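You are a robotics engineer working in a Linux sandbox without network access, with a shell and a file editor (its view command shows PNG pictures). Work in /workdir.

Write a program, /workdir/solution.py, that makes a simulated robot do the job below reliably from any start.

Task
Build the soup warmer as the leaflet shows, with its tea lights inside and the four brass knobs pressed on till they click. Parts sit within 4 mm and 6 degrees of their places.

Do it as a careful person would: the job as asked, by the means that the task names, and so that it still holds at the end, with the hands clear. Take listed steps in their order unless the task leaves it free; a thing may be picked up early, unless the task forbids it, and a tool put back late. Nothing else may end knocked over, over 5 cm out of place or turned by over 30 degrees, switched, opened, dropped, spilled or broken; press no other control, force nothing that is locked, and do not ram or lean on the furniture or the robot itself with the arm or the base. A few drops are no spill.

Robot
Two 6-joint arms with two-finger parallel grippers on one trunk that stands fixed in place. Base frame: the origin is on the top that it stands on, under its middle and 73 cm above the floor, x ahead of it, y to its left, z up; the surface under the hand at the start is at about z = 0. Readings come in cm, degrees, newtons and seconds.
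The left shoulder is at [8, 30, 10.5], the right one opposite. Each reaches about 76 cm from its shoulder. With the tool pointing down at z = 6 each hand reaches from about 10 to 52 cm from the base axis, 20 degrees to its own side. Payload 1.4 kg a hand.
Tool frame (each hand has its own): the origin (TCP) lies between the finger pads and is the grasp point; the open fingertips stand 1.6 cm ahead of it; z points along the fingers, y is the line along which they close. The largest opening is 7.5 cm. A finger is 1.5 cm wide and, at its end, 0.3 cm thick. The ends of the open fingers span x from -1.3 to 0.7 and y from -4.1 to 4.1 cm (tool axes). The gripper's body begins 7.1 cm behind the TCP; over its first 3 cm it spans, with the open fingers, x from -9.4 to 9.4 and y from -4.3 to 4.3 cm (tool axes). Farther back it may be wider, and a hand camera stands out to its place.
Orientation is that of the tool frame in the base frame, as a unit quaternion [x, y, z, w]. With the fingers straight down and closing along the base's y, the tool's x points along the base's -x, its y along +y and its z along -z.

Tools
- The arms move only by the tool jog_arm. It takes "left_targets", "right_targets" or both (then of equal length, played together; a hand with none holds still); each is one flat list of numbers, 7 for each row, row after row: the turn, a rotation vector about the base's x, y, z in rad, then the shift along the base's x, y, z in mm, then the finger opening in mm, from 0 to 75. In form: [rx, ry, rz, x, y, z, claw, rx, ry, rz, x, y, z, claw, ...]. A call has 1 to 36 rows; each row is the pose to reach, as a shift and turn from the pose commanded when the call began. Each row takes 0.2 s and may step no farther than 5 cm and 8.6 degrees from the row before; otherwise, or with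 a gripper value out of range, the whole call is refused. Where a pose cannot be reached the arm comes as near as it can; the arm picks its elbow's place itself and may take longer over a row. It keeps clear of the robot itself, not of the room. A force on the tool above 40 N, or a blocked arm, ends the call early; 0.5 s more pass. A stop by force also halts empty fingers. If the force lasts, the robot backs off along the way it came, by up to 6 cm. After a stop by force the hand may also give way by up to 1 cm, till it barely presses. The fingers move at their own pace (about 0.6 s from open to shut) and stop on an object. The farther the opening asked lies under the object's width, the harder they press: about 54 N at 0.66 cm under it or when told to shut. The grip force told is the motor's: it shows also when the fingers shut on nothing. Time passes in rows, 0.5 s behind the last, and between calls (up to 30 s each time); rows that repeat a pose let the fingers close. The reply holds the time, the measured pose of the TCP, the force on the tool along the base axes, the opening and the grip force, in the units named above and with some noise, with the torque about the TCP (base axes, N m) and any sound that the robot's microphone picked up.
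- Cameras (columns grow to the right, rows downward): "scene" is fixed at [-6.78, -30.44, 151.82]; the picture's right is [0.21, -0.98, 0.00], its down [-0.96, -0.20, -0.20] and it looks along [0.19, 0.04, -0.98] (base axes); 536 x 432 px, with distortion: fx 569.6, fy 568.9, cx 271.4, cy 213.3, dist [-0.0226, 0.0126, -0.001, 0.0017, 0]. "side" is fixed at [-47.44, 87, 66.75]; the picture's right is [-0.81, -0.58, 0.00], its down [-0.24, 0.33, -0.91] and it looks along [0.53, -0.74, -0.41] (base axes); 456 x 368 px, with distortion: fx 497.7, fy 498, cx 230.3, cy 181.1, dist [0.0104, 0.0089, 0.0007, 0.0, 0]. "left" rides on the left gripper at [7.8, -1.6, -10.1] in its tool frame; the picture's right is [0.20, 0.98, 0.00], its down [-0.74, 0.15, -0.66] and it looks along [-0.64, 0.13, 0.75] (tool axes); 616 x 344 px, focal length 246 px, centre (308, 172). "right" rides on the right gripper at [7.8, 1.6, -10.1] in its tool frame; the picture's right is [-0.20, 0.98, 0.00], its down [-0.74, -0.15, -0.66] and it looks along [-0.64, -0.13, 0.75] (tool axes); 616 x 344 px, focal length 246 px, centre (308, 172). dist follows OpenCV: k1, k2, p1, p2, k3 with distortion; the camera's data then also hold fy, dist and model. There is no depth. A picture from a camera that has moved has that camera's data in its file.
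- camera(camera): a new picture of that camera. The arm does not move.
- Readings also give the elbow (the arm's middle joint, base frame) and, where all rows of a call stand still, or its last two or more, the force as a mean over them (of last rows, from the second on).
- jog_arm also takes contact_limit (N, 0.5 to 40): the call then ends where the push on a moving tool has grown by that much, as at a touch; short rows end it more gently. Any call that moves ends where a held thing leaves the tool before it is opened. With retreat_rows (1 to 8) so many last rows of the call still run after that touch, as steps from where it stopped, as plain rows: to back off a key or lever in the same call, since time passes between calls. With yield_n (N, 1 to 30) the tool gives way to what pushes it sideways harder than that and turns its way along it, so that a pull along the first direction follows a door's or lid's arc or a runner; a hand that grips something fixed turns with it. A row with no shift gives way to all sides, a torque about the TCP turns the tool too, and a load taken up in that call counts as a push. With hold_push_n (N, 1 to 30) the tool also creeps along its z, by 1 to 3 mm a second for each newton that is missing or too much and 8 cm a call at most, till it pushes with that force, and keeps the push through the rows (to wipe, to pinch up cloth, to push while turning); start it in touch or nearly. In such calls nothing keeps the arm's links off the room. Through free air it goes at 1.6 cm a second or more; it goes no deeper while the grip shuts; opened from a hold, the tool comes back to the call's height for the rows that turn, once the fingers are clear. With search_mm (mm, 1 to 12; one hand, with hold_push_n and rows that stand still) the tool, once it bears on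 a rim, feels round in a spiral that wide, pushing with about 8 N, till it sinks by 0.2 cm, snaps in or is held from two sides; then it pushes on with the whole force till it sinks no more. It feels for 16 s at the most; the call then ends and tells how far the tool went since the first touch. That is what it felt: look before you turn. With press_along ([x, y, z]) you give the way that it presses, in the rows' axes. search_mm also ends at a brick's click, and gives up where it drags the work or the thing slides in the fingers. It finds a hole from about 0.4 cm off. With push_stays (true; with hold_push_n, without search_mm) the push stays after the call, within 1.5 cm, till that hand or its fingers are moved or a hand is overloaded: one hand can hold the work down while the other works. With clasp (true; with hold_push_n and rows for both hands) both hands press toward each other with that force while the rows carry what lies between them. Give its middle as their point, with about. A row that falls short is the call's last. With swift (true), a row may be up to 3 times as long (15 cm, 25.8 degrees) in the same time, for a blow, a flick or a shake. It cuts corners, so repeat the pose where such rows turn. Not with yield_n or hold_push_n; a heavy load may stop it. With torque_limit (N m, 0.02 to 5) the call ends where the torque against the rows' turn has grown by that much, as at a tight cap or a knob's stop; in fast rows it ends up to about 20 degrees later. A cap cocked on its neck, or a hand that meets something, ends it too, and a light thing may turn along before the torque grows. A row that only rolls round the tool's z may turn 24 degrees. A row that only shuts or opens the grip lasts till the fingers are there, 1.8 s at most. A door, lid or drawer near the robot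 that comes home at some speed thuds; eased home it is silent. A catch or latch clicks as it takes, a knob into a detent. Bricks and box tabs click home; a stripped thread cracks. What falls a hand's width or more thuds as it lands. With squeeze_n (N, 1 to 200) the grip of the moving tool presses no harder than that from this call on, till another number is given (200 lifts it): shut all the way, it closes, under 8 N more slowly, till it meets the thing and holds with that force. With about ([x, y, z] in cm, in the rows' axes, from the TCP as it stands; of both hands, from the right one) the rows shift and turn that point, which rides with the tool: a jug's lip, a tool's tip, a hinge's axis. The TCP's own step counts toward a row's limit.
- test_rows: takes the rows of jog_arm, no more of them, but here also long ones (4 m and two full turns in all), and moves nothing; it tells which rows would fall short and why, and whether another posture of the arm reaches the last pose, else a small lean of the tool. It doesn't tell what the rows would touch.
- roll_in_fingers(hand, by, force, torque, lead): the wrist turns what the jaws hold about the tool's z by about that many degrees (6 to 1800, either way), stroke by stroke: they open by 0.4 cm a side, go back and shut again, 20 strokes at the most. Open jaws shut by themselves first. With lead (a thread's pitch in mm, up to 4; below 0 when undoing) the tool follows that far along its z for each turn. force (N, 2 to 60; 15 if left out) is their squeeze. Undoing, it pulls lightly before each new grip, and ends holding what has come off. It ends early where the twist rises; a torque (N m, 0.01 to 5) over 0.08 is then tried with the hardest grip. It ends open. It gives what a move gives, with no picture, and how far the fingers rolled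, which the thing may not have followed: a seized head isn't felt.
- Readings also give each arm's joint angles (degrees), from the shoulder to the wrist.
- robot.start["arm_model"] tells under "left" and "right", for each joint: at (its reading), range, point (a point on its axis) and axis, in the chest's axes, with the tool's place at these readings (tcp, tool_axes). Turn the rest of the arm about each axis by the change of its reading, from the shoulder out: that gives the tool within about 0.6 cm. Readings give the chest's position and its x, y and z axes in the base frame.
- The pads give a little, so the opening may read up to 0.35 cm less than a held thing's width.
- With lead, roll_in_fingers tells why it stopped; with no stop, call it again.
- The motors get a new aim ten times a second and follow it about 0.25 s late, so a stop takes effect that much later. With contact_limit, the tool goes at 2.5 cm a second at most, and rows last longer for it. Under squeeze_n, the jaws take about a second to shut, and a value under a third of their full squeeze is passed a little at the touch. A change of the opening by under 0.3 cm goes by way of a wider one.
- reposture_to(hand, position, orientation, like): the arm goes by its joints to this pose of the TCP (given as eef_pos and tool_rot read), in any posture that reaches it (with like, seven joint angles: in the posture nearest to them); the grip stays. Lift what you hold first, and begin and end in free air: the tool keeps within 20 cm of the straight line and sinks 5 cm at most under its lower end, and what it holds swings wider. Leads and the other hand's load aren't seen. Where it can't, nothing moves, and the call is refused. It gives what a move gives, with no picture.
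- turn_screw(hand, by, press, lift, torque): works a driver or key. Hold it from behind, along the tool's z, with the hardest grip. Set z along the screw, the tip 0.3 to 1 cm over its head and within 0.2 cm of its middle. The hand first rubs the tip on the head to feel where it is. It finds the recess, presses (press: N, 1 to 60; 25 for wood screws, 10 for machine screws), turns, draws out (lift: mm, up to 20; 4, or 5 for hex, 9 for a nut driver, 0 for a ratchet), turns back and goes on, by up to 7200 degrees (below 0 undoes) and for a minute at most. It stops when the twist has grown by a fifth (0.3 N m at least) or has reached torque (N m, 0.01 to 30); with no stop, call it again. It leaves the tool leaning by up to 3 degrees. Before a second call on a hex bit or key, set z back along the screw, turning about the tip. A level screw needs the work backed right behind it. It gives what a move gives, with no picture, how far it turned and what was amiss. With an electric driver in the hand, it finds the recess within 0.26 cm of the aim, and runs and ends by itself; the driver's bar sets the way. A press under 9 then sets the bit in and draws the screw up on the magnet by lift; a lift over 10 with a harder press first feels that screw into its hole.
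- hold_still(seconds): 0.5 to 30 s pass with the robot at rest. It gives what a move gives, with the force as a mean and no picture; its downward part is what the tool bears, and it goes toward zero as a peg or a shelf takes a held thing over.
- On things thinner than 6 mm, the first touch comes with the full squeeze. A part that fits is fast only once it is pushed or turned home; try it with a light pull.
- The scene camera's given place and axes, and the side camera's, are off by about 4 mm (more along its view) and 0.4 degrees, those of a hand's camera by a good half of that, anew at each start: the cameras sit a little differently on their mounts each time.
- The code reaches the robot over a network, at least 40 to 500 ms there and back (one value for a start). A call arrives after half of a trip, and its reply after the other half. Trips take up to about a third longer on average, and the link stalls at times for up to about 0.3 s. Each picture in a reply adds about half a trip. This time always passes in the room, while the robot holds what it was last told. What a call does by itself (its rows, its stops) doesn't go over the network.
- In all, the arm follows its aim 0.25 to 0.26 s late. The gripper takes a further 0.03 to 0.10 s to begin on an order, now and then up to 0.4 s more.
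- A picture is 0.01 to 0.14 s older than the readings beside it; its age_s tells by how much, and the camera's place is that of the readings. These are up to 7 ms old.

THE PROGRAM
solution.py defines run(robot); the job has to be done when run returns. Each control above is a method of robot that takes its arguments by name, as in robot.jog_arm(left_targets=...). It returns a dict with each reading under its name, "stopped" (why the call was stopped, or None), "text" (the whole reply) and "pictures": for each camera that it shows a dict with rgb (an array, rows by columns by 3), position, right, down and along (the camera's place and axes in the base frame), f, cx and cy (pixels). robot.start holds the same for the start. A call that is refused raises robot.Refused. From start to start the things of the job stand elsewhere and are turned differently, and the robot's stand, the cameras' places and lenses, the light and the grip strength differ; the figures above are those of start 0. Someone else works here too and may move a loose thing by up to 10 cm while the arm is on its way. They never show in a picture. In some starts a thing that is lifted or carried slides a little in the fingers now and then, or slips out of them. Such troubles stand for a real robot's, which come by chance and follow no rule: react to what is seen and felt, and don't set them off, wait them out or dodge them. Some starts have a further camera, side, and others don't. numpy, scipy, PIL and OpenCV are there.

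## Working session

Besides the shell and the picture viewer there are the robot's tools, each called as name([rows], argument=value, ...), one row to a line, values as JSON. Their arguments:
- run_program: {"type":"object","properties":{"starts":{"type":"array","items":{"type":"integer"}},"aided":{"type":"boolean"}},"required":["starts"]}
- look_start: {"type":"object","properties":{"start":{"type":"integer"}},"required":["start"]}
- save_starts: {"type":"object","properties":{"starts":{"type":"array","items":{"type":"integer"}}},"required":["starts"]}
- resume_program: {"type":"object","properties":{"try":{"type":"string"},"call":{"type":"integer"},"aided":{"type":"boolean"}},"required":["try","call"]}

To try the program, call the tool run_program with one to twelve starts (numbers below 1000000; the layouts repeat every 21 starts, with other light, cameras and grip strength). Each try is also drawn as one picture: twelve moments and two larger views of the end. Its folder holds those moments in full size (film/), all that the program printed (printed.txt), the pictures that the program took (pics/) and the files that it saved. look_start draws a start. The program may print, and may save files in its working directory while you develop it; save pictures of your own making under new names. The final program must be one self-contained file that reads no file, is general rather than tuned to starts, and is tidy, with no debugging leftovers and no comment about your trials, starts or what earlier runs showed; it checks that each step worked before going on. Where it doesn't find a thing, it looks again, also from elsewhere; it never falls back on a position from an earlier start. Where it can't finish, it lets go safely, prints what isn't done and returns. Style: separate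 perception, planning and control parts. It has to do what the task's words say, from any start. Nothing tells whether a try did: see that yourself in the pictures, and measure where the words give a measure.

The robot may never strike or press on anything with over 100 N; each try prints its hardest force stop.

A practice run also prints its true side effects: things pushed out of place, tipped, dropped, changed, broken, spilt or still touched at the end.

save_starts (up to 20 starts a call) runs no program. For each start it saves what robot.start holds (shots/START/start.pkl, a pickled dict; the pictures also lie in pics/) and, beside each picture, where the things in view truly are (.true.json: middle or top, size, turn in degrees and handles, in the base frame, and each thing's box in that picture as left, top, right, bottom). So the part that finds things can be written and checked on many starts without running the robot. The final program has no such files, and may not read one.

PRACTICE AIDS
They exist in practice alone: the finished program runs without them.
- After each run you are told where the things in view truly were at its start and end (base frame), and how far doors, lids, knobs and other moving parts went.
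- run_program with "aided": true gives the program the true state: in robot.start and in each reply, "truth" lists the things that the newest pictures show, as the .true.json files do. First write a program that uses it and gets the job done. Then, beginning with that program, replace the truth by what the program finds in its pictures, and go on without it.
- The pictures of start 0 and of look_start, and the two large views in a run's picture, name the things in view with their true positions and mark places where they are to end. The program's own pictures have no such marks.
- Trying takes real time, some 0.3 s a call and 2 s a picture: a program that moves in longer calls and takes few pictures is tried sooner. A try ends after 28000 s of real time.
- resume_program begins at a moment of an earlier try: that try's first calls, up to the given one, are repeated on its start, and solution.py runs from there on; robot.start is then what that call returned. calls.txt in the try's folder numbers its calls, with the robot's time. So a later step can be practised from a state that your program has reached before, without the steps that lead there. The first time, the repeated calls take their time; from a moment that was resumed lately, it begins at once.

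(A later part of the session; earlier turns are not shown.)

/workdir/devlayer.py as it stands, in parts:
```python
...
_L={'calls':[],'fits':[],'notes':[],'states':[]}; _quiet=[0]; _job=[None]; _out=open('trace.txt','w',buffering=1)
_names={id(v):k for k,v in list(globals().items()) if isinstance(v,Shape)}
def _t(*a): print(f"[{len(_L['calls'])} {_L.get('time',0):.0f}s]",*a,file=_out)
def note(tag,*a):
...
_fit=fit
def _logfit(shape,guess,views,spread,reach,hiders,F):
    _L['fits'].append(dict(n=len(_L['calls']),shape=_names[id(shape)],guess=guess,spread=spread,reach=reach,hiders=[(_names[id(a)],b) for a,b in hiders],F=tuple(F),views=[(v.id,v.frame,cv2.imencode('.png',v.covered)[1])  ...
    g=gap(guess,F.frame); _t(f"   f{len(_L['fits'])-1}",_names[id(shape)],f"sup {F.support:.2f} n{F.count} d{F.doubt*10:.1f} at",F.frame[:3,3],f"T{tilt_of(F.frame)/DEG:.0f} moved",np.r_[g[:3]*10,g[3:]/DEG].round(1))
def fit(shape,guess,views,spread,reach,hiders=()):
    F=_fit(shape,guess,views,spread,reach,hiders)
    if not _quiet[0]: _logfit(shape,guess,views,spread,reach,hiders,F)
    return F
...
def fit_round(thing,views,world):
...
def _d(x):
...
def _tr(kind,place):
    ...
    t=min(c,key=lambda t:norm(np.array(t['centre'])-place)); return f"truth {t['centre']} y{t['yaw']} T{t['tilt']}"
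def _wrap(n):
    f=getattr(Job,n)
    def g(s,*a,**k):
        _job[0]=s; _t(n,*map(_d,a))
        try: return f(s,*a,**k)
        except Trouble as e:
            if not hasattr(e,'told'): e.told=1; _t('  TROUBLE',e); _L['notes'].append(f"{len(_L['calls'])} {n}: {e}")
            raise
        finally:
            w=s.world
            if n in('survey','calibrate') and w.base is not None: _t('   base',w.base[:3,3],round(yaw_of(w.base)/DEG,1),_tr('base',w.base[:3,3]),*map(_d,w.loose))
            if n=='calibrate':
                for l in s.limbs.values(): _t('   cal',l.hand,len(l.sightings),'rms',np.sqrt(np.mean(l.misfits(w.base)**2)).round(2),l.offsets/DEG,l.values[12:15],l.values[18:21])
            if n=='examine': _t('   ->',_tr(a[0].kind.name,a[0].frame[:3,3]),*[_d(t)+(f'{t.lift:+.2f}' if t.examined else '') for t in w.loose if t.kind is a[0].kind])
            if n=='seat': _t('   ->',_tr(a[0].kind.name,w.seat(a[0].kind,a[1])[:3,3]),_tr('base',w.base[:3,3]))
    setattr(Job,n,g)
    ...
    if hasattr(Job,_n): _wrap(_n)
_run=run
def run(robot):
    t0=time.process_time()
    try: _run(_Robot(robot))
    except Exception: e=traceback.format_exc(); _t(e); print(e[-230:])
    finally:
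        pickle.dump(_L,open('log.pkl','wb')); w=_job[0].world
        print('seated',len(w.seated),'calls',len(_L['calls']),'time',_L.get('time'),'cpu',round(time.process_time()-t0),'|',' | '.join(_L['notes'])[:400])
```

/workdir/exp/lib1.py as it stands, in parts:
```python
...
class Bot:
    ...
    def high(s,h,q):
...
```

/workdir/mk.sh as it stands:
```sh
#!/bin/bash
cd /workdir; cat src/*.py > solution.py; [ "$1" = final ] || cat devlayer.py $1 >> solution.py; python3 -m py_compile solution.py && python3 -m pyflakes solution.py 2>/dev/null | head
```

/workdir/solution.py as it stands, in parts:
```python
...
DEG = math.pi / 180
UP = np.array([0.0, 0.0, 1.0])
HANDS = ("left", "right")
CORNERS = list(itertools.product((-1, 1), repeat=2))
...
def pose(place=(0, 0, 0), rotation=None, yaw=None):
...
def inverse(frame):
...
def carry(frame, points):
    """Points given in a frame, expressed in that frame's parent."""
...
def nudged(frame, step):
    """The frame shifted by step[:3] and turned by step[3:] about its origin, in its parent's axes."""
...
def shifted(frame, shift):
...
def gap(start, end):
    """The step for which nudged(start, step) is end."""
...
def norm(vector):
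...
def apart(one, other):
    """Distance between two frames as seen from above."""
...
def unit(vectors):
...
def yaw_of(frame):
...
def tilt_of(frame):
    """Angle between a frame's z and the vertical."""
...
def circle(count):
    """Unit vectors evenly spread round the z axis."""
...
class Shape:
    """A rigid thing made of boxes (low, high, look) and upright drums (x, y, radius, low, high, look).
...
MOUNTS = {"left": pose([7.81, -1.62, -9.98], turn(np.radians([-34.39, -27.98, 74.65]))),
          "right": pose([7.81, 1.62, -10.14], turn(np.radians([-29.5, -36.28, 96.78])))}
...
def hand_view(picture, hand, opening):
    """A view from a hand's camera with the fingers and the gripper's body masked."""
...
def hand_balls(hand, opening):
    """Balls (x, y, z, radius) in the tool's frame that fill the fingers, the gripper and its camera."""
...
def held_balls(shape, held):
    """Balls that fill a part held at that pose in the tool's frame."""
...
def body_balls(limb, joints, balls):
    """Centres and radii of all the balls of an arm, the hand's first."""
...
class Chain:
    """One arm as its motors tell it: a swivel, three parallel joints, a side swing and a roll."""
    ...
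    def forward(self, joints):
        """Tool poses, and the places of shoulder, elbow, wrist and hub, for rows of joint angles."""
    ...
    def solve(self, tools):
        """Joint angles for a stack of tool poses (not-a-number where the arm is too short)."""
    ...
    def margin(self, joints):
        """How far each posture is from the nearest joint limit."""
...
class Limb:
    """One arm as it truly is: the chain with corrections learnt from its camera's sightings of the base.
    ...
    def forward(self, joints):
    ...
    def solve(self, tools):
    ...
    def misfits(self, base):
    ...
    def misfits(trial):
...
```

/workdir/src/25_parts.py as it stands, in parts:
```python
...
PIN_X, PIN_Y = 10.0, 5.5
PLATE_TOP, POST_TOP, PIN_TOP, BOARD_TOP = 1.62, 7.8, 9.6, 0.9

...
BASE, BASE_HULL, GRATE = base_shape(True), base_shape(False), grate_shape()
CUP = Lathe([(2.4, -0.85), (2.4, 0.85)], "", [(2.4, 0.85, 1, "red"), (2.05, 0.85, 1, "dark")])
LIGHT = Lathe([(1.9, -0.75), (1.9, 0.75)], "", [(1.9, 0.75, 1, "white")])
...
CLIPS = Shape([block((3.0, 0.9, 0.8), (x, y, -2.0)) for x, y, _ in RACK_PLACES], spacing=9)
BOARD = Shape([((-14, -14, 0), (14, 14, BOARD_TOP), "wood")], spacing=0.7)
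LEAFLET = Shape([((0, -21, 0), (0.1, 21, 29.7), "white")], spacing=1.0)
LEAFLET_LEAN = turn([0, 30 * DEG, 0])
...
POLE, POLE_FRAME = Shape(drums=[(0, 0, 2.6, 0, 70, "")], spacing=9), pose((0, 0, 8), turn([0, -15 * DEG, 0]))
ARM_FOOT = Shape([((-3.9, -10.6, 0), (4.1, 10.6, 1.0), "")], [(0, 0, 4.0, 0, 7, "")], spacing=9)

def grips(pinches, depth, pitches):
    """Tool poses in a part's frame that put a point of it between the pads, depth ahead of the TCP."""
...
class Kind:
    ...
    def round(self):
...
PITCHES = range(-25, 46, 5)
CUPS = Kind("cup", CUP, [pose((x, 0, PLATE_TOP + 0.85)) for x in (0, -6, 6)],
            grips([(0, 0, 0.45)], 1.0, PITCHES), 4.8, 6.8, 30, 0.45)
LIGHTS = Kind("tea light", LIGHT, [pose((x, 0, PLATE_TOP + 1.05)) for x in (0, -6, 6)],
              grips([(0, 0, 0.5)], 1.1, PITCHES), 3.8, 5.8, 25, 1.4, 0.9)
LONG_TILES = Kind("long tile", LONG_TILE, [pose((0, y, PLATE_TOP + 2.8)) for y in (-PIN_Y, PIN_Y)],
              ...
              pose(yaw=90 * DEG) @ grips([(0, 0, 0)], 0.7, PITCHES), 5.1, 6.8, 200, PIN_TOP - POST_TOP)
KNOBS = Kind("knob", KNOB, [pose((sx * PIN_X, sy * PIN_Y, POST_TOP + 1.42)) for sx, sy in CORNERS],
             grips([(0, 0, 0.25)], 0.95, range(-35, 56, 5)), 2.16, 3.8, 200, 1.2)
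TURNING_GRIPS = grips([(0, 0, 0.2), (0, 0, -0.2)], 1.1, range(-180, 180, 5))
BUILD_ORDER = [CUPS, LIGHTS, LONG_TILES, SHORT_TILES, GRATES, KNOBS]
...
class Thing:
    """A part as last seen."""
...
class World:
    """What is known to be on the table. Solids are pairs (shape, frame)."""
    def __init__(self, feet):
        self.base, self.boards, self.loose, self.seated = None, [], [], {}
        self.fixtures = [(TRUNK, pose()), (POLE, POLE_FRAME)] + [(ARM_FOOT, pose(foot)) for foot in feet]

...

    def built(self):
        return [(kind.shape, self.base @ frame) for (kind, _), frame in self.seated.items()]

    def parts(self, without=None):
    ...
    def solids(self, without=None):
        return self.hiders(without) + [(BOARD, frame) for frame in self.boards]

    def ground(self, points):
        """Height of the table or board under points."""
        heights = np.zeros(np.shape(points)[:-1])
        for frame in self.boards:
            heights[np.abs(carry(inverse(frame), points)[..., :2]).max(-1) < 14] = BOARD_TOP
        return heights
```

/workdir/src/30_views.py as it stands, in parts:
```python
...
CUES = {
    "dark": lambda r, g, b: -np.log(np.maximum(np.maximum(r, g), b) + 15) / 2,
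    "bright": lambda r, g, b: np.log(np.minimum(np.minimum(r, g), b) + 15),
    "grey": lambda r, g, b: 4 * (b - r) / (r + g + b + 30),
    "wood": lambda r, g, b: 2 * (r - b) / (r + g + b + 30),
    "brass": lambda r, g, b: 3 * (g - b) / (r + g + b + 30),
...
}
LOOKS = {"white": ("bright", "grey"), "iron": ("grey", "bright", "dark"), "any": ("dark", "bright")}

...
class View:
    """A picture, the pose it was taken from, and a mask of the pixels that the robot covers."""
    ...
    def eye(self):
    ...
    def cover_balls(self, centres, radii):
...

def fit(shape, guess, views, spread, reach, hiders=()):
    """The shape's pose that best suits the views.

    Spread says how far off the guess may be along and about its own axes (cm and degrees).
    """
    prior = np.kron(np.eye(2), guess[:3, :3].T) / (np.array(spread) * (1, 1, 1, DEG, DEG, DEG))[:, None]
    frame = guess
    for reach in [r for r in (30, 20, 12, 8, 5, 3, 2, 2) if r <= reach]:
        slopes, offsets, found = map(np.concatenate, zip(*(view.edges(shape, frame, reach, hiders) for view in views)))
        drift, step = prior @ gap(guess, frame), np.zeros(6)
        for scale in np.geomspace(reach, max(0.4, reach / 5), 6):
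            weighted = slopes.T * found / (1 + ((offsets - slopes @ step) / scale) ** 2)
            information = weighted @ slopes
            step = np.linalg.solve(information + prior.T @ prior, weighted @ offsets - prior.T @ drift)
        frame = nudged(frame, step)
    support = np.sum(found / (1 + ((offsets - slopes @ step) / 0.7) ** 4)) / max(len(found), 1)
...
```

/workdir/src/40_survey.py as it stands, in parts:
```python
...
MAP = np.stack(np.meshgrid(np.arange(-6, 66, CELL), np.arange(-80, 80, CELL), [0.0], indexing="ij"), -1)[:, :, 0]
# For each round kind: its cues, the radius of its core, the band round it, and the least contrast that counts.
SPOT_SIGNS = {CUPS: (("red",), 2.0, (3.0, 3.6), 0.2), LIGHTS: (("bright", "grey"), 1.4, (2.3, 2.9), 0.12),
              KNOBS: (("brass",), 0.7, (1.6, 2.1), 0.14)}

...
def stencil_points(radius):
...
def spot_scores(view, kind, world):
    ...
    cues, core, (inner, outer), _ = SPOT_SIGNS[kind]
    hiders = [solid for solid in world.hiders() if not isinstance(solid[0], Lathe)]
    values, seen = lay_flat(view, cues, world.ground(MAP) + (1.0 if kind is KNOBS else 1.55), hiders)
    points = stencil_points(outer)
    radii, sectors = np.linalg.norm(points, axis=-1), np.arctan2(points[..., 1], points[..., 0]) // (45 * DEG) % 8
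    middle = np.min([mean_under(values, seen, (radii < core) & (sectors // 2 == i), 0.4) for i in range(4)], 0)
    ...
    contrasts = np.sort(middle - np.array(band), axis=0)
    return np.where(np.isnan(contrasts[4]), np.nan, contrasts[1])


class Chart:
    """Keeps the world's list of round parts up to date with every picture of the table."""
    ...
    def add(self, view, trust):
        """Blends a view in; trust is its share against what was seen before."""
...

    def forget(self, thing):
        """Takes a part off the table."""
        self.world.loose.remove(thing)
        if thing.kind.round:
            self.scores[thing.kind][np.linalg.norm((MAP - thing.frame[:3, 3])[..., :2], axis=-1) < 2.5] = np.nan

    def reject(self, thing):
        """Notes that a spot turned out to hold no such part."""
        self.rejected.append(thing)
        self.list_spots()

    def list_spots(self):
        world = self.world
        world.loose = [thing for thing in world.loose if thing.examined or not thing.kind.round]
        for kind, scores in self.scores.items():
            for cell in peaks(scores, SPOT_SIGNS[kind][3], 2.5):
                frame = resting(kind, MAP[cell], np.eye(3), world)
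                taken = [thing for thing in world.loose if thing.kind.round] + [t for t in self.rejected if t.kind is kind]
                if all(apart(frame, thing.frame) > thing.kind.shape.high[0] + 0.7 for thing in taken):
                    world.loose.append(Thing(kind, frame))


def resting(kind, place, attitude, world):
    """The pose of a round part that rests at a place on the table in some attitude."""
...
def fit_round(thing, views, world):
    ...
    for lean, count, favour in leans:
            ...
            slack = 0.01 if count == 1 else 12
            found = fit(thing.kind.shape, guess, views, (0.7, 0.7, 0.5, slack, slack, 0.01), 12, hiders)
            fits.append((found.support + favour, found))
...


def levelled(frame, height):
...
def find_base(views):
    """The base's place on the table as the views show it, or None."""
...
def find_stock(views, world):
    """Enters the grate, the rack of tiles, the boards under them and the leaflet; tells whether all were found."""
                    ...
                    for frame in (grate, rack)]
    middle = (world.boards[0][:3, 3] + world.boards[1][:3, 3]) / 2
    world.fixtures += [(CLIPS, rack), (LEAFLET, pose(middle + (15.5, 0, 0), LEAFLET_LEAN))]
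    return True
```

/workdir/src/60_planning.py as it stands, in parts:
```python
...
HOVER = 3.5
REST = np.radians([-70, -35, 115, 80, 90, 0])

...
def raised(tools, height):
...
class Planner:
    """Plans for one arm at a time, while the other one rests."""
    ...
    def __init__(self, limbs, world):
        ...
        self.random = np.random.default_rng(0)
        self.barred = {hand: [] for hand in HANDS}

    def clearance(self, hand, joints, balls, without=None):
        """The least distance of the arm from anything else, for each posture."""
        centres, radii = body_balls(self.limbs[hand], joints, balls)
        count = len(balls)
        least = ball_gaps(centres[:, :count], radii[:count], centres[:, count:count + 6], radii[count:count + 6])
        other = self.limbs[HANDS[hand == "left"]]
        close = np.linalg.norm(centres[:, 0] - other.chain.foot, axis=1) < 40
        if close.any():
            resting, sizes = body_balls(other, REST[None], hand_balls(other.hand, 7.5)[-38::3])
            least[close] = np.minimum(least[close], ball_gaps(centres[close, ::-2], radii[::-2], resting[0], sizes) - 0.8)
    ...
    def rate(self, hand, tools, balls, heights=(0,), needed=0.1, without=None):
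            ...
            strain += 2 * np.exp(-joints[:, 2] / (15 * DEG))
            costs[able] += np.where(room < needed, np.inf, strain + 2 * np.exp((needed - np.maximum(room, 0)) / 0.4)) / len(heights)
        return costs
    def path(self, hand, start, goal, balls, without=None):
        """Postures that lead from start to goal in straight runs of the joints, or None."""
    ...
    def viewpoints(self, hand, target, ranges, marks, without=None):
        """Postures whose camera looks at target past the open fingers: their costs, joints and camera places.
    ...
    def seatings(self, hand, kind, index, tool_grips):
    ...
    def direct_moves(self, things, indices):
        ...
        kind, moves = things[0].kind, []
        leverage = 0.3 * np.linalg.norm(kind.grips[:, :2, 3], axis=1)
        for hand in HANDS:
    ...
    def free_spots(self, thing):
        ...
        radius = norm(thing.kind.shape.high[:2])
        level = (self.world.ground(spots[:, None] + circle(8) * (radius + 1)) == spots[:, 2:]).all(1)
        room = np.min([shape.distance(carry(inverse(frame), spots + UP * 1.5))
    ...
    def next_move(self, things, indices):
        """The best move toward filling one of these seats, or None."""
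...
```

```bash
cd /workdir && python3 - <<'E'
def sub(p,*pairs):
    s=open(p).read()
    for a,b in pairs:
        assert s.count(a)==1,(p,a,s.count(a)); s=s.replace(a,b)
    open(p,'w').write(s)
sub('src/25_parts.py',
('= 1.62, 7.8, 9.6, 0.9','= 1.8, 7.8, 9.6, 0.9'),
('(2.4, 0.85, 1, "red")','(2.4, 0.85, 1, "glaze")'),
('ARM_FOOT = Shape','''TABLE_LOW, TABLE_HIGH = np.array([-42, -64]), np.array([38, 58])   # from the middle between the boards
KEEP_OUT = Shape([((-90, -99, 0), (90, TABLE_LOW[1], 99), ""), ((-90, TABLE_HIGH[1] + 9, 0), (90, 120, 18), "")], spacing=99)
ARM_FOOT = Shape'''),
('''PLATE_TOP + 1.05)) for x in (0, -6, 6)],
              grips([(0, 0, 0.5)], 1.1, PITCHES), 3.8, 5.8, 25, 1.4, 0.9)''','''PLATE_TOP + 1.15)) for x in (0, -6, 6)],
              grips([(0, 0, 0.5)], 1.1, PITCHES), 3.8, 5.8, 25, 1.3, 0.8)'''),
('POST_TOP + 1.42','POST_TOP + 1.55'),
('''grips([(0, 0, 0.25)], 0.95, range(-35, 56, 5)), 2.16, 3.8, 200, 1.2)''','''grips([(0, 0, 0.25), (0, 0, 0.55)], 0.95, range(-35, 56, 5)), 2.16, 3.8, 200, 1.1)'''),
('''        self.base, self.boards, self.loose, self.seated = None, [], [], {}
''','''        self.base, self.middle, self.boards, self.loose, self.seated = None, None, [], [], {}
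'''),
('''    def built(self):''','''    def empty_seats(self, kind):
        return [index for index in range(len(kind.seats)) if (kind, index) not in self.seated]

    def built(self):'''),
('''        return self.hiders(without) + [(BOARD, frame) for frame in self.boards]
''','''        return self.hiders(without) + [(BOARD, frame) for frame in self.boards] + [(KEEP_OUT, pose(self.middle))]

    def on_table(self, points, border):
        local = (points - self.middle)[..., :2]
        return ((local > TABLE_LOW + border) & (local < TABLE_HIGH - border)).all(-1)
'''),
('''        """Height of the table or board under points."""
        heights = np.zeros(np.shape(points)[:-1])
        for frame in self.boards:
            heights[np.abs(carry(inverse(frame), points)[..., :2]).max(-1) < 14] = BOARD_TOP
''','''        """Height of the table, a board or the base's plate under points."""
        heights = np.zeros(np.shape(points)[:-1])
        for shape, frame, top in [(BOARD, frame, BOARD_TOP) for frame in self.boards] + [(BASE, self.base, PLATE_TOP)]:
            heights[(abs(carry(inverse(frame), points)[..., :2]) < shape.high[:2]).all(-1)] = top
'''))
sub('src/30_views.py',
('''"any": ("dark", "bright")}''','''"any": ("dark", "bright"),
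         "glaze": ("red", "dark", "bright")}'''),
('''    "wood": lambda''','''    "wax": lambda r, g, b: CUES["grey"](r, g, b) + np.minimum(np.log((g + 15) / np.percentile(g, 85)) + 0.7, 0),
    "wood": lambda'''),
('def fit(shape, guess, views, spread, reach, hiders=()):','def fit(shape, guess, views, spread, reach, hiders=(), axes=None):'),
('''along and about its own axes (cm and degrees).
    """
    prior = np.kron(np.eye(2), guess[:3, :3].T)''','''along and about its own or the given axes (cm and degrees).
    """
    axes = (guess if axes is None else axes)[:3, :3]
    prior = np.kron(np.eye(2), axes.T)'''))
sub('src/40_survey.py',
('''{CUPS: (("red",), 2.0, (3.0, 3.6), 0.2), LIGHTS: (("bright", "grey"), 1.4, (2.3, 2.9), 0.12),
              KNOBS: (("brass",), 0.7, (1.6, 2.1), 0.14)}''','''{CUPS: (("red",), 2.0, (3.0, 3.6), 0.17), LIGHTS: (("wax",), 1.3, (2.5, 3.1), 0.07),
              KNOBS: (("brass",), 0.7, (1.6, 2.1), 0.16)}'''),
('''    hiders = [solid for solid in world.hiders() if not isinstance(solid[0], Lathe)]
''','''    hiders = world.fixtures + world.built() + [(BASE_HULL, world.base)]
    hiders += [(thing.kind.shape, thing.frame) for thing in world.loose if not thing.kind.round]
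'''),
('''    points = stencil_points(outer)
''','''    seen *= world.on_table(MAP, 0.5)
    points = stencil_points(outer)
'''),
('''    return np.where(np.isnan(contrasts[4]), np.nan, contrasts[1])''','''    return np.where(np.isnan(contrasts[4]) | ~world.on_table(MAP, 2), np.nan, contrasts[1])'''),
('''    def forget(self, thing):
        """Takes a part off the table."""
        self.world.loose.remove(thing)
        if thing.kind.round:
            self.scores[thing.kind][np.linalg.norm((MAP - thing.frame[:3, 3])[..., :2], axis=-1) < 2.5] = np.nan

    def reject(self, thing):
        """Notes that a spot turned out to hold no such part."""
        self.rejected.append(thing)
        self.list_spots()
''','''    def forget(self, thing):
        """Notes that a part is not at its place any more."""
        self.world.loose = [other for other in self.world.loose if other is not thing]
        if thing.kind.round:
            self.scores[thing.kind][np.linalg.norm((MAP - thing.frame[:3, 3])[..., :2], axis=-1) < 1.8] = 0
            self.list_spots()

    def reject(self, thing):
        """Notes that a spot turned out to hold no such part; the second time it is given up."""
        self.rejected.append(thing)
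        self.forget(thing)

    def unseen(self, kind, place):
        """The share of the table round a place that no picture has shown."""
        near = (np.linalg.norm(MAP - place, axis=-1) < 12) & self.world.on_table(MAP, 2)
        return np.isnan(self.scores[kind][near]).mean()
'''),
('''                taken = [thing for thing in world.loose if thing.kind.round] + [t for t in self.rejected if t.kind is kind]
                if all(apart(frame, thing.frame) > thing.kind.shape.high[0] + 0.7 for thing in taken):
                    world.loose.append(Thing(kind, frame))
''','''                taken = any(isinstance(shape, Lathe) and apart(frame, other) < shape.high[0] + 0.7 for shape, other in world.parts())
                if not taken and sum(thing.kind is kind and apart(frame, thing.frame) < 2.5 for thing in self.rejected) < 2:
                    world.loose.append(Thing(kind, frame))
'''),
('(0.7, 0.7, 0.5, slack, slack, 0.01), 12, hiders)','(0.7, 0.7, 0.5, slack, slack, 0.01), 20, hiders)'),
('''    middle = (world.boards[0][:3, 3] + world.boards[1][:3, 3]) / 2
    world.fixtures += [(CLIPS, rack), (LEAFLET, pose(middle + (15.5, 0, 0), LEAFLET_LEAN))]''','''    world.middle = (world.boards[0][:3, 3] + world.boards[1][:3, 3]) / 2
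    world.fixtures += [(CLIPS, rack), (LEAFLET, pose(world.middle + (15.5, 0, 0), LEAFLET_LEAN))]'''))
sub('src/60_planning.py',
('REST = np.radians([-70, -35, 115, 80, 90, 0])','FOLDED = np.radians([0, -35, 115, 80, 90, 0])'),
('''        self.barred = {hand: [] for hand in HANDS}
''','''        self.barred = {hand: [] for hand in HANDS}
        self.rests = {hand: FOLDED for hand in HANDS}
        self.daring = 0

    def choose_rests(self):
        """Each arm rests folded, and swung as far outward as there is room."""
        for hand in HANDS:
            postures = FOLDED + np.outer(np.arange(0, -71, -5) * DEG, np.eye(6)[0])
            free = self.clearance(hand, postures, hand_balls(hand, 7.5)) > 2.5
            self.rests[hand] = postures[max(0, np.cumprod(free).sum() - 1)]
'''),
('REST[None]','self.rests[other.hand][None]'),
('np.where(room < needed, np.inf, strain + 2 * np.exp((needed - np.maximum(room, 0)) / 0.4)) / len(heights)','np.where(room < needed - self.daring, np.inf, strain + 2 * np.exp((needed - np.maximum(room, -1)) / 0.4)) / len(heights)'),
('leverage = 0.3 * np.linalg.norm(kind.grips[:, :2, 3], axis=1)','leverage = 0.3 * np.linalg.norm(kind.grips[:, :2, 3], axis=1) + 2 * (kind.grips[:, 2] @ (0.2, 0, 1, 1))'),
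('''        level = (self.world.ground''','''        spots = spots[self.world.on_table(spots, 10) & (spots[:, 2] < PLATE_TOP)]
        level = (self.world.ground'''))
E
cat > src/70_control.py <<'E'
# =====================================================================================
# CONTROL: one arm's moves, corrected by its readings
# =====================================================================================

class Trouble(Exception):
    """A step did not go as planned."""


def ramp(rows):
    """Shares of a way that gather speed at first and lose it at last, no step being over 1 / rows."""
    count = max(1, math.ceil(rows)) + 2
    speeds = np.minimum(np.minimum(np.arange(count), np.arange(count)[::-1]) + 1, 3)
    return np.cumsum(speeds) / speeds.sum()


class Arm:
    """Takes true tool poses and joint angles; "told" poses are those that the motors report."""

    ROW_SHIFT, ROW_TURN = 3.5, 7.5 * DEG

    def __init__(self, robot, limb):
        self.robot, self.limb, self.hand = robot, limb, limb.hand
        self.reading, self.opening, self.clicked = robot.start, 7.5, False

    def read(self, name):
        return self.reading[f"{self.hand}_{name}"]

    @property
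    def told(self):
        return pose(self.read("eef_pos"), Rotation.from_quat(self.read("tool_rot")).as_matrix())

    @property
    def joints(self):
        return self.limb.chain.solve(self.told)[0]

    @property
    def tool(self):
        return self.limb.tool(self.joints)

    @property
    def width(self):
        return self.read("grip_width")

    def jog(self, steps, may_stop=False, **options):
        """Plays steps from where the tool is."""
        rows = [np.r_[step[3:], 10 * step[:3], 10 * self.opening] for step in steps]
        try:
            self.reading = self.robot.jog_arm(**{f"{self.hand}_targets": np.ravel(rows).tolist()}, **options)
        except self.robot.Refused as refusal:
            raise Trouble(f"a move of the {self.hand} arm was refused") from refusal
        self.clicked |= any(sound in str(self.reading.get("heard")) for sound in ("snap", "click"))
        if self.reading["stopped"] and not may_stop:
            raise Trouble(f"the {self.hand} arm {self.reading['stopped']}")

    def step_to(self, tool):
        joints = self.limb.solve(tool)
        if self.limb.chain.margin(joints)[0] < -DEG:
            raise Trouble("a pose is out of reach")
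        return gap(self.told, self.limb.chain.forward(joints)[0][0])

    def sweep(self, goal):
        """Runs the joints straight to a posture."""
        for _ in range(4):
            start, told = self.joints, self.told
            tools = self.limb.chain.forward(np.linspace(start, goal, 9))[0]
            steps = np.array([gap(a, b) for a, b in zip(tools, tools[1:])])
            rows = 8 * max(np.linalg.norm(steps[:, :3], axis=1).max() / self.ROW_SHIFT,
                           np.linalg.norm(steps[:, 3:], axis=1).max() / self.ROW_TURN)
            share = min(1, 22 / max(rows, 1))
            tools = self.limb.chain.forward(start + ramp(rows * share)[:, None] * share * (goal - start))[0]
            self.jog([gap(told, tool) for tool in tools])
            if share == 1:
                break

    def glide(self, tool, pace=2.0, **options):
        """Moves the tool in a straight line at pace cm a row."""
        step = self.step_to(tool)
        rows = max(norm(step[:3]) / pace, norm(step[3:]) / self.ROW_TURN)
        self.jog(ramp(min(rows, 34))[:, None] * step if rows > 1 else [step], **options)

    def settle(self, tool, tolerance=0.06, tries=4):
        """Works the tool onto a pose against the joints' friction and sag."""
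        for _ in range(tries):
            step = self.step_to(tool)
            if max(norm(step[:3] * (1, 1, 0.5)), 8 * norm(step[3:])) < tolerance:
                break
            self.glide(tool)

    def rise(self, height):
        """Lifts the tool by that much, or as far as the arm can."""
        for tool in raised(np.array([self.tool] * 4), height * np.array([[1], [0.75], [0.5], [0.25]])):
            if self.limb.chain.margin(self.limb.solve(tool))[0] > 0:
                return self.glide(tool)

    def fingers(self, opening, **options):
        self.opening = opening
        self.jog([np.zeros(6)], may_stop=True, **options)

    def press(self, force):
        """Pushes straight down for a moment."""
        self.jog([np.zeros(6)] * 10, may_stop=True, hold_push_n=force, press_along=[0, 0, -1])


E
cat > src/80_job.py <<'E'
# =====================================================================================
# THE JOB: moving the arms in turn
# =====================================================================================

class Crew:
    """The two arms, of which one works while the other rests, and the views from their cameras."""

    def __init__(self, robot):
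        chest = np.array(robot.start["chest position"])
        self.limbs = {hand: Limb(hand, Chain(robot.start["arm_model"][hand], chest)) for hand in HANDS}
        self.arms = {hand: Arm(robot, limb) for hand, limb in self.limbs.items()}
        self.world = World([limb.chain.foot for limb in self.limbs.values()])
        self.robot, self.planner, self.active = robot, Planner(self.limbs, self.world), None

    def nearest_hand(self, place):
        return min(HANDS, key=lambda hand: norm(self.limbs[hand].chain.foot - place))

    def rest(self):
        if self.active:
            self.travel(self.active, self.planner.rests[self.active.hand], hand_balls(self.active.hand, self.active.opening))
        self.active = None

    def take_up(self, hand):
        """Gives the hand's arm, with the other one put to rest."""
        if self.active is not self.arms[hand]:
            self.rest()
        self.active = self.arms[hand]
        return self.active

    def travel(self, arm, goal, balls):
        postures = self.planner.path(arm.hand, arm.joints, goal, balls)
        for posture in [] if postures is None else postures:
            arm.sweep(posture)
        if not norm(arm.tool[:3, 3] - arm.limb.tool(goal)[:3, 3]) < 2.5:
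            self.planner.barred[arm.hand].append(goal)
            raise Trouble(f"the {arm.hand} arm found no way to a place")

    def mask_arms(self, view, border, own_hand=None):
        for hand, arm in self.arms.items():
            balls = hand_balls(hand, arm.width)
            centres, radii = body_balls(arm.limb, arm.joints[None], balls)
            shown = slice(len(balls), len(balls) + 6) if hand == own_hand else slice(None)
            view.cover_balls(centres[0, shown], radii[shown] + border)
        return view

    def look(self, arm):
        picture = self.robot.camera(camera=arm.hand)["pictures"][arm.hand]
        view = hand_view(picture, arm.hand, arm.width)
        view.frame = arm.limb.tool(arm.limb.chain.solve(view.frame @ inverse(MOUNTS[arm.hand]))[0]) @ arm.limb.mount
        return self.mask_arms(view, 0.5, arm.hand)

    def overview(self):
        return self.mask_arms(View(self.robot.camera(camera="scene")["pictures"]["scene"]), 1.5)

    def tour(self, hand, target, ranges, marks, count, without=None):
        """Takes the hand's camera to that many different viewpoints in turn, and yields the views."""
        costs, postures, eyes = self.planner.viewpoints(hand, target, ranges, marks, without)
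        for _ in range(count if len(costs) else 0):
            arm = self.take_up(hand)
            arm.opening = 7.5
            best = np.argmin(costs + np.linalg.norm((postures - arm.joints) * Planner.PACE, axis=1) / 60)
            self.travel(arm, postures[best], hand_balls(hand, 7.5))
            yield self.look(arm)
            costs = costs + 4 * np.exp(-(np.linalg.norm(unit(eyes - target) - unit(eyes[best] - target), axis=1) / 0.5) ** 2)


# =====================================================================================
# THE JOB: finding out where things are
# =====================================================================================

class Scout:
    """Moves the cameras about to learn where things are."""

    def __init__(self, crew):
        self.crew, self.world, self.chart = crew, crew.world, Chart(crew.world)
        self.lookouts = None

    def survey(self):
        """Folds the arms away and maps the table from above."""
        crew, world, views = self.crew, self.world, [self.crew.overview()]
        for arm in crew.arms.values():
            arm.sweep(arm.joints - (0, 15 * DEG, 0, 0, 0, 0))
        for change in ((0, 0, 0), (15, 0, 0), (0, 15, -60)):
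            for arm in crew.arms.values():
                arm.sweep(FOLDED + np.radians(change + (0, 0, 0)))
            views.append(crew.overview())
            world.base = find_base(views)
            if world.base is not None and find_stock(views, world):
                break
        else:
            raise Trouble("the base, the grate or the tiles were not found")
        crew.planner.choose_rests()
        for hand, arm in crew.arms.items():
            arm.sweep(crew.planner.rests[hand])
        for view in views + [crew.overview()]:
            self.chart.add(view, 0.5)

    def calibrate(self):
        """Lets each arm learn its errors from sightings of the base."""
        world, limbs = self.world, self.crew.limbs
        base = world.base
        for hand, limb in limbs.items():
            views = []
            for view in self.crew.tour(hand, base[:3, 3] + UP * 5, (14, 18, 23), np.zeros((0, 3)), 9):
                spread, reach = ((1, 1, 1, 2, 2, 2), 20) if len(views) > 1 else ((3, 3, 3, 10, 10, 10), 30)
                found = fit(BASE, world.base, [view], spread, reach, world.parts())
                if found.support > 0.6:
                    views.append((view, limb.solve(view.frame @ inverse(limb.mount))[0]))
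                    limb.note(views[-1][1], view.frame, found)
                    world.base = calibrate(list(limbs.values()), base)
                if len(views) == 6:
                    break
            if len(views) < 3:
                raise Trouble(f"the {hand} camera did not find the base")
            for view, joints in views[::2]:
                view.frame = limb.tool(joints) @ limb.mount
                self.chart.add(view, 0.4)
            self.chart.add(self.crew.overview(), 0.3)

    def examine(self, thing, hand):
        """Fits a part's pose in two views from close by, or finds that it is not there."""
        kind, world = thing.kind, self.world
        marks = carry(thing.frame, [kind.shape.high * (x, y, 1) * (0.7 if kind.round else 1) for x, y in CORNERS])
        views = list(self.crew.tour(hand, thing.frame[:3, 3], (6, 9, 13) if kind.round else (13, 17, 21), marks, 2, thing))
        if not views:
            return self.chart.reject(thing)
        world.boards = [refit_board(board, views, world) for board in world.boards]
        if kind.round:
            found = fit_round(thing, views, world)
        else:
            found = fit(kind.shape, thing.frame, views, (1.5, 1.5, 0.5, 0.1, 0.1, 3), 20, world.hiders(thing))
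        if found.support > 0.45:
            level = thing.frame[2, 3]
            if kind.round:
                leaning = 8 * DEG < tilt_of(found.frame) % (90 * DEG) < 82 * DEG
                level = (found.frame if leaning else resting(kind, found.frame[:3, 3], found.frame[:3, :3], world))[2, 3]
            thing.examined, thing.lift = hand, found.frame[2, 3] - level
            thing.frame = shifted(found.frame, -UP * thing.lift)
        for view in views:
            self.chart.add(view, 0.6)
        if found.support <= 0.45:
            if thing.examined:
                self.miss(thing.kind, thing.frame[:3, 3])
            self.chart.reject(thing)

    def miss(self, kind, place):
        """Notes that a part has gone from a place, so that the search for it begins there."""
        self.lookouts = self.look_round(kind, place)

    def look_round(self, kind, place=None):
        """Yields views of the whole table: from above, then from the hands."""
        crew = self.crew
        crew.rest()
        yield crew.overview()
        targets = [self.world.middle + (x, y, 0) for x in (-30, -14, 2, 20) for y in range(-48, 49, 16)]
        while targets:
            costs = [-self.chart.unseen(kind if kind.round else CUPS, target) + (0 if place is None else norm(target - place) / 30)
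                     for target in targets]
            target = targets.pop(np.argmin(costs))
            yield from crew.tour(crew.nearest_hand(target), target, (16, 22), target + circle(6) * 6 + UP, 1)

    def search(self, kind):
        """Looks round until something of this kind shows up."""
        self.lookouts = self.lookouts or self.look_round(kind)
        for view in self.lookouts:
            self.chart.add(view, 0.8)
            if any(thing.kind is kind and not thing.examined for thing in self.world.loose):
                return
        self.lookouts = None
        raise Trouble(f"no {kind.name} was found")


# =====================================================================================
# THE JOB: handling the parts
# =====================================================================================

@dataclass
class Load:
    """A part in a hand, its pose in the tool's frame, and the move that it is on."""

    arm: Arm
    kind: Kind
    held: np.ndarray
    move: Move

    @property
    def balls(self):
        return np.vstack([hand_balls(self.arm.hand, self.kind.width), held_balls(self.kind.shape, self.held)])

    @property
    def gripped(self):
        return abs(self.arm.width + 0.1 - self.kind.width) < min(0.4, self.kind.width / 2)

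    def frame(self, view):
        return view.frame @ inverse(self.arm.limb.mount) @ self.held


class Builder:
    """Brings the parts to their seats one by one."""

    DITHER = [(0, 0), (0, 0), (0.1, 0.1), (-0.1, -0.1), (0.1, -0.1), (-0.1, 0.1), (0.25, 0), (-0.25, 0), (0, 0.2), (0, -0.2)]

    def __init__(self, robot):
        self.crew = Crew(robot)
        self.world, self.planner, self.scout = self.crew.world, self.crew.planner, Scout(self.crew)
        self.load = None

    def pick(self, move):
        thing, kind, arm = move.thing, move.thing.kind, self.crew.take_up(move.hand)
        arm.opening = kind.opening
        guess = shifted(move.pick, UP * thing.lift)
        hover = raised(guess @ move.grip, HOVER)
        self.crew.travel(arm, arm.limb.solve(hover)[0], hand_balls(arm.hand, kind.opening))
        arm.settle(hover, 0.3)
        found = fit(kind.shape, guess, [self.crew.look(arm)], (0.2, 0.2, 0.1, 0.5, 0.5, 0.01 if kind.round else 0.5), 8,
                    self.world.hiders(thing))
        if found.support < 0.4:
            return self.scout.examine(thing, arm.hand)
        grasp = found.frame @ move.grip
        arm.settle(raised(grasp, HOVER - 0.5), 0.15)
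        arm.glide(raised(grasp, 0.2))
        arm.settle(grasp, 0.08, 3)
        arm.fingers(0, squeeze_n=kind.squeeze)
        slip = (inverse(arm.tool) @ grasp)[:3, 3] * (1, 0, 1)
        load = Load(arm, kind, pose(slip) @ inverse(move.grip), move)
        if not load.gripped:
            arm.fingers(kind.opening)
            arm.rise(HOVER)
            return self.scout.examine(thing, arm.hand)
        self.load = load
        self.scout.chart.forget(thing)
        arm.rise(HOVER + 0.5)
        self.refit_load(self.crew.look(arm))

    def refit_load(self, view):
        load = self.load
        if not load.gripped:
            raise Trouble(f"a {load.kind.name} slipped out of the fingers")
        load.held = fit_held(load.kind.shape, load.held, view, view.frame @ inverse(load.arm.limb.mount), self.world)

    def sight(self, part):
        """Refits the base in the active hand's view; part is a solid that may hide some of it."""

    def sight_load(self):
        """Refits the load in the hand and the base under it; gives the base's pose and the load's on the base."""
        view = self.crew.look(self.load.arm)
        self.refit_load(view)
        part = self.load.frame(view)
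        base = refit_base(view, self.world, (self.load.kind.shape, part))
        return base, inverse(base) @ part

    def seat(self, index):
        load, world = self.load, self.world
        arm, kind = load.arm, load.kind
        self.planner.daring = 0.3
        costs, places = self.planner.seatings(arm.hand, kind, index, inverse(load.held)[None])
        if not np.isfinite(costs[0]):
            raise Trouble(f"a {kind.name} cannot be seated as it is held")
        seat, base = inverse(world.base) @ places[0], world.base
        arm.clicked = False

        def over(height, dither=(0, 0)):
            return base @ seat @ pose((*dither, height)) @ inverse(load.held)

        self.crew.travel(arm, arm.limb.solve(over(kind.entry + 2))[0], load.balls)
        arm.settle(over(kind.entry + 2), 0.3)
        base, part = self.sight_load()
        depth = max(kind.entry - 0.7, kind.drop - 0.15)
        for dither in self.DITHER:
            for _ in range(3):
                aim = over(kind.entry + 0.4, dither)
                arm.settle(aim, 0.1)
                base, part = self.sight_load()
                note("over", gap(shifted(seat, UP * (kind.entry + 0.4)), part))
                if norm(gap(aim, over(kind.entry + 0.4, dither))[:3]) < 0.15:
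                    break
            arm.settle(over(kind.entry + 0.3, dither))
            arm.glide(over(depth, dither), 0.3)
            if arm.step_to(over(depth))[2] < -0.2:
                arm.glide(over(depth, dither), 0.3)
            base, part = self.sight_load()
            note("in", gap(seat, part), round(highest_foot(kind, inverse(seat) @ part) - kind.entry, 2))
            if highest_foot(kind, inverse(seat) @ part) < kind.entry - 0.2:
                break
        else:
            raise Trouble(f"a {kind.name} does not go into its seat")
        if kind is KNOBS:
            for force in (22, 30, 30):
                if not arm.clicked:
                    arm.press(force)
            if not arm.clicked:
                raise Trouble("a knob did not click")
        elif depth > kind.drop:
            arm.glide(over(kind.drop + 0.1), 0.8)
            base, part = self.sight_load()
            note("down", gap(seat, part))
        self.let_go(kind.width + 0.8)
        self.confirm(kind, index, seat, self.crew.look(arm))

    def let_go(self, opening):
        arm, self.load = self.load.arm, None
        arm.fingers(opening)
        arm.rise(HOVER + 0.5)

    def confirm(self, kind, index, seat, view):
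        """Enters a part as seated if the view shows it so."""
        world = self.world
        base = refit_base(view, world, (kind.shape, world.base @ seat))
        found = fit(kind.shape, base @ seat, [view], (0.2, 0.2, 0.2, 3, 3, 0.01 if kind.round else 1), 8, [(BASE, base)])
        error = gap(base @ seat, found.frame)
        note("left", error)
        if found.support > 0.4 and norm(error[:3]) < 0.35 and norm(error[3:]) < 5 * DEG:
            world.seated[kind, index] = seat
        else:
            world.loose.append(Thing(kind, found.frame, self.crew.active.hand))
            self.scout.examine(world.loose[-1], self.crew.active.hand)

    def set_down(self, place):
        load = self.load
        arm, kind, goal = load.arm, load.kind, place @ inverse(load.held)
        self.crew.travel(arm, arm.limb.solve(raised(goal, HOVER))[0], load.balls)
        arm.settle(raised(goal, 1), 0.15)
        arm.settle(goal, 0.1, 2)
        self.let_go(kind.opening)
        self.world.loose.append(Thing(kind, place, arm.hand))
        self.scout.examine(self.world.loose[-1], arm.hand)

    def advance(self, kind, indices):
        """Does the next thing that brings a part of this kind nearer to one of the empty seats."""
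        things = sorted((thing for thing in self.world.loose if thing.kind is kind), key=lambda thing: not thing.examined)
        unknown, move = [thing for thing in things if not thing.examined], None
        for self.planner.daring in (0, 0.3) if things and not unknown else (0,) if things else ():
            move = move or self.planner.next_move(things[:len(indices)], indices)
        if move is None and unknown:
            self.scout.examine(unknown[0], self.crew.nearest_hand(unknown[0].frame[:3, 3]))
        elif move is None and len(things) < len(indices):
            self.scout.search(kind)
        elif move is None:
            raise Trouble(f"a {kind.name} lies where it cannot be gripped")
        elif move.thing.examined != move.hand:
            self.scout.examine(move.thing, move.hand)
        else:
            self.pick(move)
            if self.load:
                self.set_down(move.place) if move.index is None else self.seat(move.index)

    def recover(self):
        """After a setback: backs off, and puts back what is held or notes where it was lost."""
        arm, load = self.crew.active, self.load
        if arm:
            arm.rise(HOVER)
        if load and load.gripped:
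            self.set_down(shifted(load.move.pick, UP * 0.1))
        elif load:
            self.load = None
            self.scout.miss(load.kind, arm.tool[:3, 3] * (1, 1, 0))

    def fill(self, kind):
        """Seats all parts of a kind."""
        setbacks, self.scout.lookouts = 0, None
        for _ in range(15 * len(kind.seats)):
            if not self.world.empty_seats(kind):
                return
            try:
                self.advance(kind, self.world.empty_seats(kind))
            except Trouble:
                setbacks += 1
                self.recover()
                if setbacks > 3:
                    raise
        raise Trouble(f"a {kind.name} took too many tries")

    def build(self):
        self.scout.survey()
        self.scout.calibrate()
        for kind in BUILD_ORDER:
            self.fill(kind)
        self.crew.rest()


def run(robot):
    Builder(robot).build()
E
cat >> src/40_survey.py <<'E'
def refit_board(board, views, world):
    found = fit(BOARD, board, views, (0.3, 0.3, 0.05, 0.01, 0.01, 0.3), 12, world.hiders())
    return levelled(found.frame, 0) if found.support > 0.5 and found.count > 25 else board


def refit_base(view, world, part):
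    """The base's pose as one close view shows it past a part (shape, frame); the world follows."""
    found = fit(BASE, world.base, [view], (0.3, 0.3, 0.2, 0.3, 0.3, 0.6), 8, world.parts() + [part])
    world.base = levelled(found.frame, 0)
    return found.frame


def fit_held(shape, held, view, tool, world):
    """A held part's pose in the tool's frame, allowing that it may have slid or swung between the pads."""
    hiders = [(BASE, world.base)]
    found = fit(shape, tool @ held, [view], (0.12, 0.12, 0.12, 1, 2, 1), 5, hiders, tool)
    slid = fit(shape, tool @ held, [view], (0.6, 0.12, 0.6, 1, 8, 1), 20, hiders, tool)
    return inverse(tool) @ (slid if slid.support > found.support + 0.1 else found).frame


def highest_foot(kind, frame):
    """How high the higher end of a part is over its seat, given its pose in the seat's frame."""
    return carry(frame, [kind.shape.high * (x, y, 0) for x, y in CORNERS])[:, 2].max() if not kind.round else frame[2, 3]


E
python3 - <<'E'
p='/workdir/src/80_job.py'; s=open(p).read()
s=s.replace('''    def sight(self, part):
        """Refits the base in the active hand's view; part is a solid that may hide some of it."""

''',''); open(p,'w').write(s)
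p='/workdir/devlayer.py'; s=open(p).read()
s=s.replace("def _logfit(shape,guess,views,spread,reach,hiders,F):","def _pv(v): return (v.id,v.frame,cv2.imencode('.png',v.covered)[1])\ndef _logfit(shape,guess,views,spread,reach,hiders,F,axes=None):").replace("views=[(v.id,v.frame,cv2.imencode('.png',v.covered)[1]) for v in views]","axes=axes,views=[_pv(v) for v in views]")
s=s.replace("def fit(shape,guess,views,spread,reach,hiders=()):\n    F=_fit(shape,guess,views,spread,reach,hiders)","def fit(shape,guess,views,spread,reach,hiders=(),axes=None):\n    F=_fit(shape,guess,views,spread,reach,hiders,axes)").replace("_logfit(shape,guess,views,spread,reach,hiders,F)\n    return F","_logfit(shape,guess,views,spread,reach,hiders,F,axes)\n    return F")
a=s.index('def _wrap(n):'); b=s.index('_run=run')
s=s[:a]+'''_KN={id(v):k for k,v in list(globals().items()) if isinstance(v,Kind)}
def _ws(w): return dict(base=w.base,middle=w.middle,boards=list(w.boards),fixtures=[(_names[id(a)],b) for a,b in w.fixtures],loose=[(_KN[id(t.kind)],t.frame,t.examined,t.lift) for t in w.loose],seated=[(_KN[id(k)],i,f) for (k,i),f in w.seated.items()])
_ca=Chart.add
def _cadd(s,view,trust): _L.setdefault('chart',[]).append((len(_L['calls']),_pv(view),trust,_ws(s.world),_L.get('truth'))); return _ca(s,view,trust)
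Chart.add=_cadd
_bi=Builder.__init__
def _binit(s,r): _bi(s,r); _job[0]=s
Builder.__init__=_binit
def _wrap(C,n):
    f=getattr(C,n)
    def g(s,*a,**k):
        j=_job[0]; w=j.world; kind=j.load and j.load.kind
        if n in('advance','travel'): _L['states'].append((len(_L['calls']),n,_ws(w),{h:l.values for h,l in j.crew.limbs.items()},dict(j.planner.rests),(a[0].hand,a[0].joints,a[1],a[2]) if n=='travel' else _KN[id(a[0])]))
        else: _t(n,*[_d(x) for x in a if not isinstance(x,(np.ndarray,View))])
        try: return f(s,*a,**k)
        except Trouble as e:
            if not hasattr(e,'told'): e.told=1; _t('  TROUBLE',e); _L['notes'].append(f"{len(_L['calls'])} {str(e)[:60]}")
            raise
        finally:
            if n in('survey','calibrate') and w.base is not None: _t('   base',w.base[:3,3],round(yaw_of(w.base)/DEG,1),_tr('base',w.base[:3,3]),[round(r[0]/DEG) for r in j.planner.rests.values()],*map(_d,w.loose))
            if n=='calibrate':
                for l in j.crew.limbs.values(): _t('   cal',l.hand,len(l.sightings),'rms',np.sqrt(np.mean(l.misfits(w.base)**2)).round(2),l.offsets/DEG,l.values[12:15],l.values[18:21])
            if n in('examine','search'): k0=getattr(a[0],'kind',a[0]); _t('   ->',_tr(k0.name,a[0].frame[:3,3]) if n=='examine' else '',*[_d(t)+(f'{t.lift:+.2f}' if t.examined else '') for t in w.loose if t.kind is k0])
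            if n=='seat': _t('   ->',_tr(kind.name,w.seat(kind,a[0])[:3,3]),_tr('base',w.base[:3,3]))
    setattr(C,n,g)
for _C in (Crew,Scout,Builder):
  for _n in ('survey','calibrate','examine','pick','seat','set_down','search','recover','miss','advance','travel','nudge','relocate'):
    if _n in vars(_C): _wrap(_C,_n)
'''+s[b:]
s=s.replace("e=traceback.format_exc(); _t(e); print(e[-230:])","e=traceback.format_exc(); _t(e); print(e.strip().split('\\n')[-1][-100:])").replace("[:400])","[:240])")
open(p,'w').write(s)
E
./mk.sh; cat > /tmp/t.py <<'E'
import os; os.chdir('/tmp'); import sys; sys.path.insert(0,'/workdir')
exec(open('/workdir/solution.py').read())
import glob
run0='/workdir/runs/010_start4'; L=pickle.load(open(run0+'/log.pkl','rb')); st=dict(L['start'])
fs={c:[f for f in sorted(glob.glob(run0+f'/pics/*_{c}.png')) if '/000' not in f] for c in ('scene','left','right')}
pics={c:[{**e['picture'],'rgb':cv2.imread(f)[:,:,::-1].copy()} for f,e in zip(fs[c],[e for n,k,e in L['calls'] if n=='camera' and k['camera']==c])] for c in fs}
class R:
    start=st; Refused=KeyError
    def __init__(s): s.r=dict(st); s.n={c:0 for c in fs}
    def jog_arm(s,**k):
        for h in HANDS:
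            if h+'_targets' in k:
                x=np.reshape(k[h+'_targets'],(-1,7))[-1]; T=nudged(pose(s.r[h+'_eef_pos'],Rotation.from_quat(s.r[h+'_tool_rot']).as_matrix()),np.r_[x[3:6]/10,x[:3]])
                s.r={**s.r,h+'_eef_pos':T[:3,3],h+'_tool_rot':Rotation.from_matrix(T[:3,:3]).as_quat(),'text':''}
        return s.r
    def camera(s,camera):
        s.n[camera]+=1; return {'pictures':{camera:pics[camera][min(s.n[camera]-1,len(pics[camera])-1)]}}
run(R())
E
OMP_NUM_THREADS=1 timeout 500 python3 /tmp/t.py; grep -v "BASE sup\|BOARD" /tmp/trace.txt | cut -c1-420 | head -24; tail -5 /tmp/trace.txt
```

```text
Trouble: no cup was found
seated 0 calls 554 time 0.0 cpu 379 | 355 no cup was found | 421 no cup was found | 487 no cup was found | 553 no cup was found
[0 0s] survey
[2 0s]    | {} ['']  [-0.4, 0.2, 0.5] 7.52 0.0
[3 0s]    | {} ['']  [-0.6, 0.2, -0.4] 7.51 0.1
[4 0s]    | {} ['']  [-0.4, 0.2, 0.5] 7.52 0.0
[5 0s]    | {} ['']  [-0.6, 0.2, -0.4] 7.51 0.1
[6 0s]    f1 GRATE sup 0.94 n1347 d0.2 at [39.   21.09  2.4 ] T0 moved [-0.  -0.1 -0.   0.  -0.  -0.1]
[6 0s]    f2 RACK sup 0.93 n376 d0.8 at [ 38.62 -39.95   3.7 ] T0 moved [-0.8  1.5 -0.   0.  -0.  -0.2]
[7 0s]    | {} ['']  [-0.4, 0.2, 0.5] 7.52 0.0
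[8 0s]    | {} ['']  [-0.6, 0.2, -0.4] 7.51 0.1
[9 0s]    base [32.93 -9.42  0.  ] 89.8 truth [33.0, -10.0, 4.8] y-90.0 T0 [-70, -70] grate[39.  21.1  2.4]T0 long tile[ 44.  -40.    3.7]T0 long tile[ 38.6 -40.    3.7]T0 short tile[ 32.8 -33.1   3.7]T0 short tile[ 32.8 -46.7   3.7]T0 cup[20.4  2.2  0.8]T0 cup[12.6 18.4  0.8]T0 cup[25.2 29.8  1.8]T0 tea light[22.8 20.8  1.6]T0 tea light[39.3 15.1  1.6]T0 tea light[ 3.3 41.2  0.8]T0 tea light[ 16.8 -47.9   0.8]T0 tea
[9 0s] calibrate
[10 0s]    | {} ['']  [-0.4, 0.2, 0.5] 7.52 0.0
[11 0s]    | {} ['']  [-0.4, 0.2, 0.5] 7.52 0.0
[13 0s]    | {} ['']  [-0.4, 0.2, 0.5] 7.52 0.0
[15 0s]    | {} ['']  [-0.4, 0.2, 0.5] 7.52 0.0
[17 0s]    | {} ['']  [-0.4, 0.2, 0.5] 7.52 0.0
[19 0s]    | {} ['']  [-0.4, 0.2, 0.5] 7.52 0.0
[21 0s]    | {} ['']  [-0.4, 0.2, 0.5] 7.52 0.0
[24 0s]    | {} ['']  [-0.4, 0.2, 0.5] 7.52 0.0
[25 0s]    | {} ['']  [-0.4, 0.2, 0.5] 7.52 0.0
[26 0s]    | {} ['']  [-0.6, 0.2, -0.4] 7.51 0.1
[28 0s]    | {} ['']  [-0.6, 0.2, -0.4] 7.51 0.1
[30 0s]    | {} ['']  [-0.6, 0.2, -0.4] 7.51 0.1
[32 0s]    | {} ['']  [-0.6, 0.2, -0.4] 7.51 0.1
  File "<string>", line 1619, in advance
  File "<string>", line 1732, in g
  File "<string>", line 1455, in search
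Trouble: no cup was found
```

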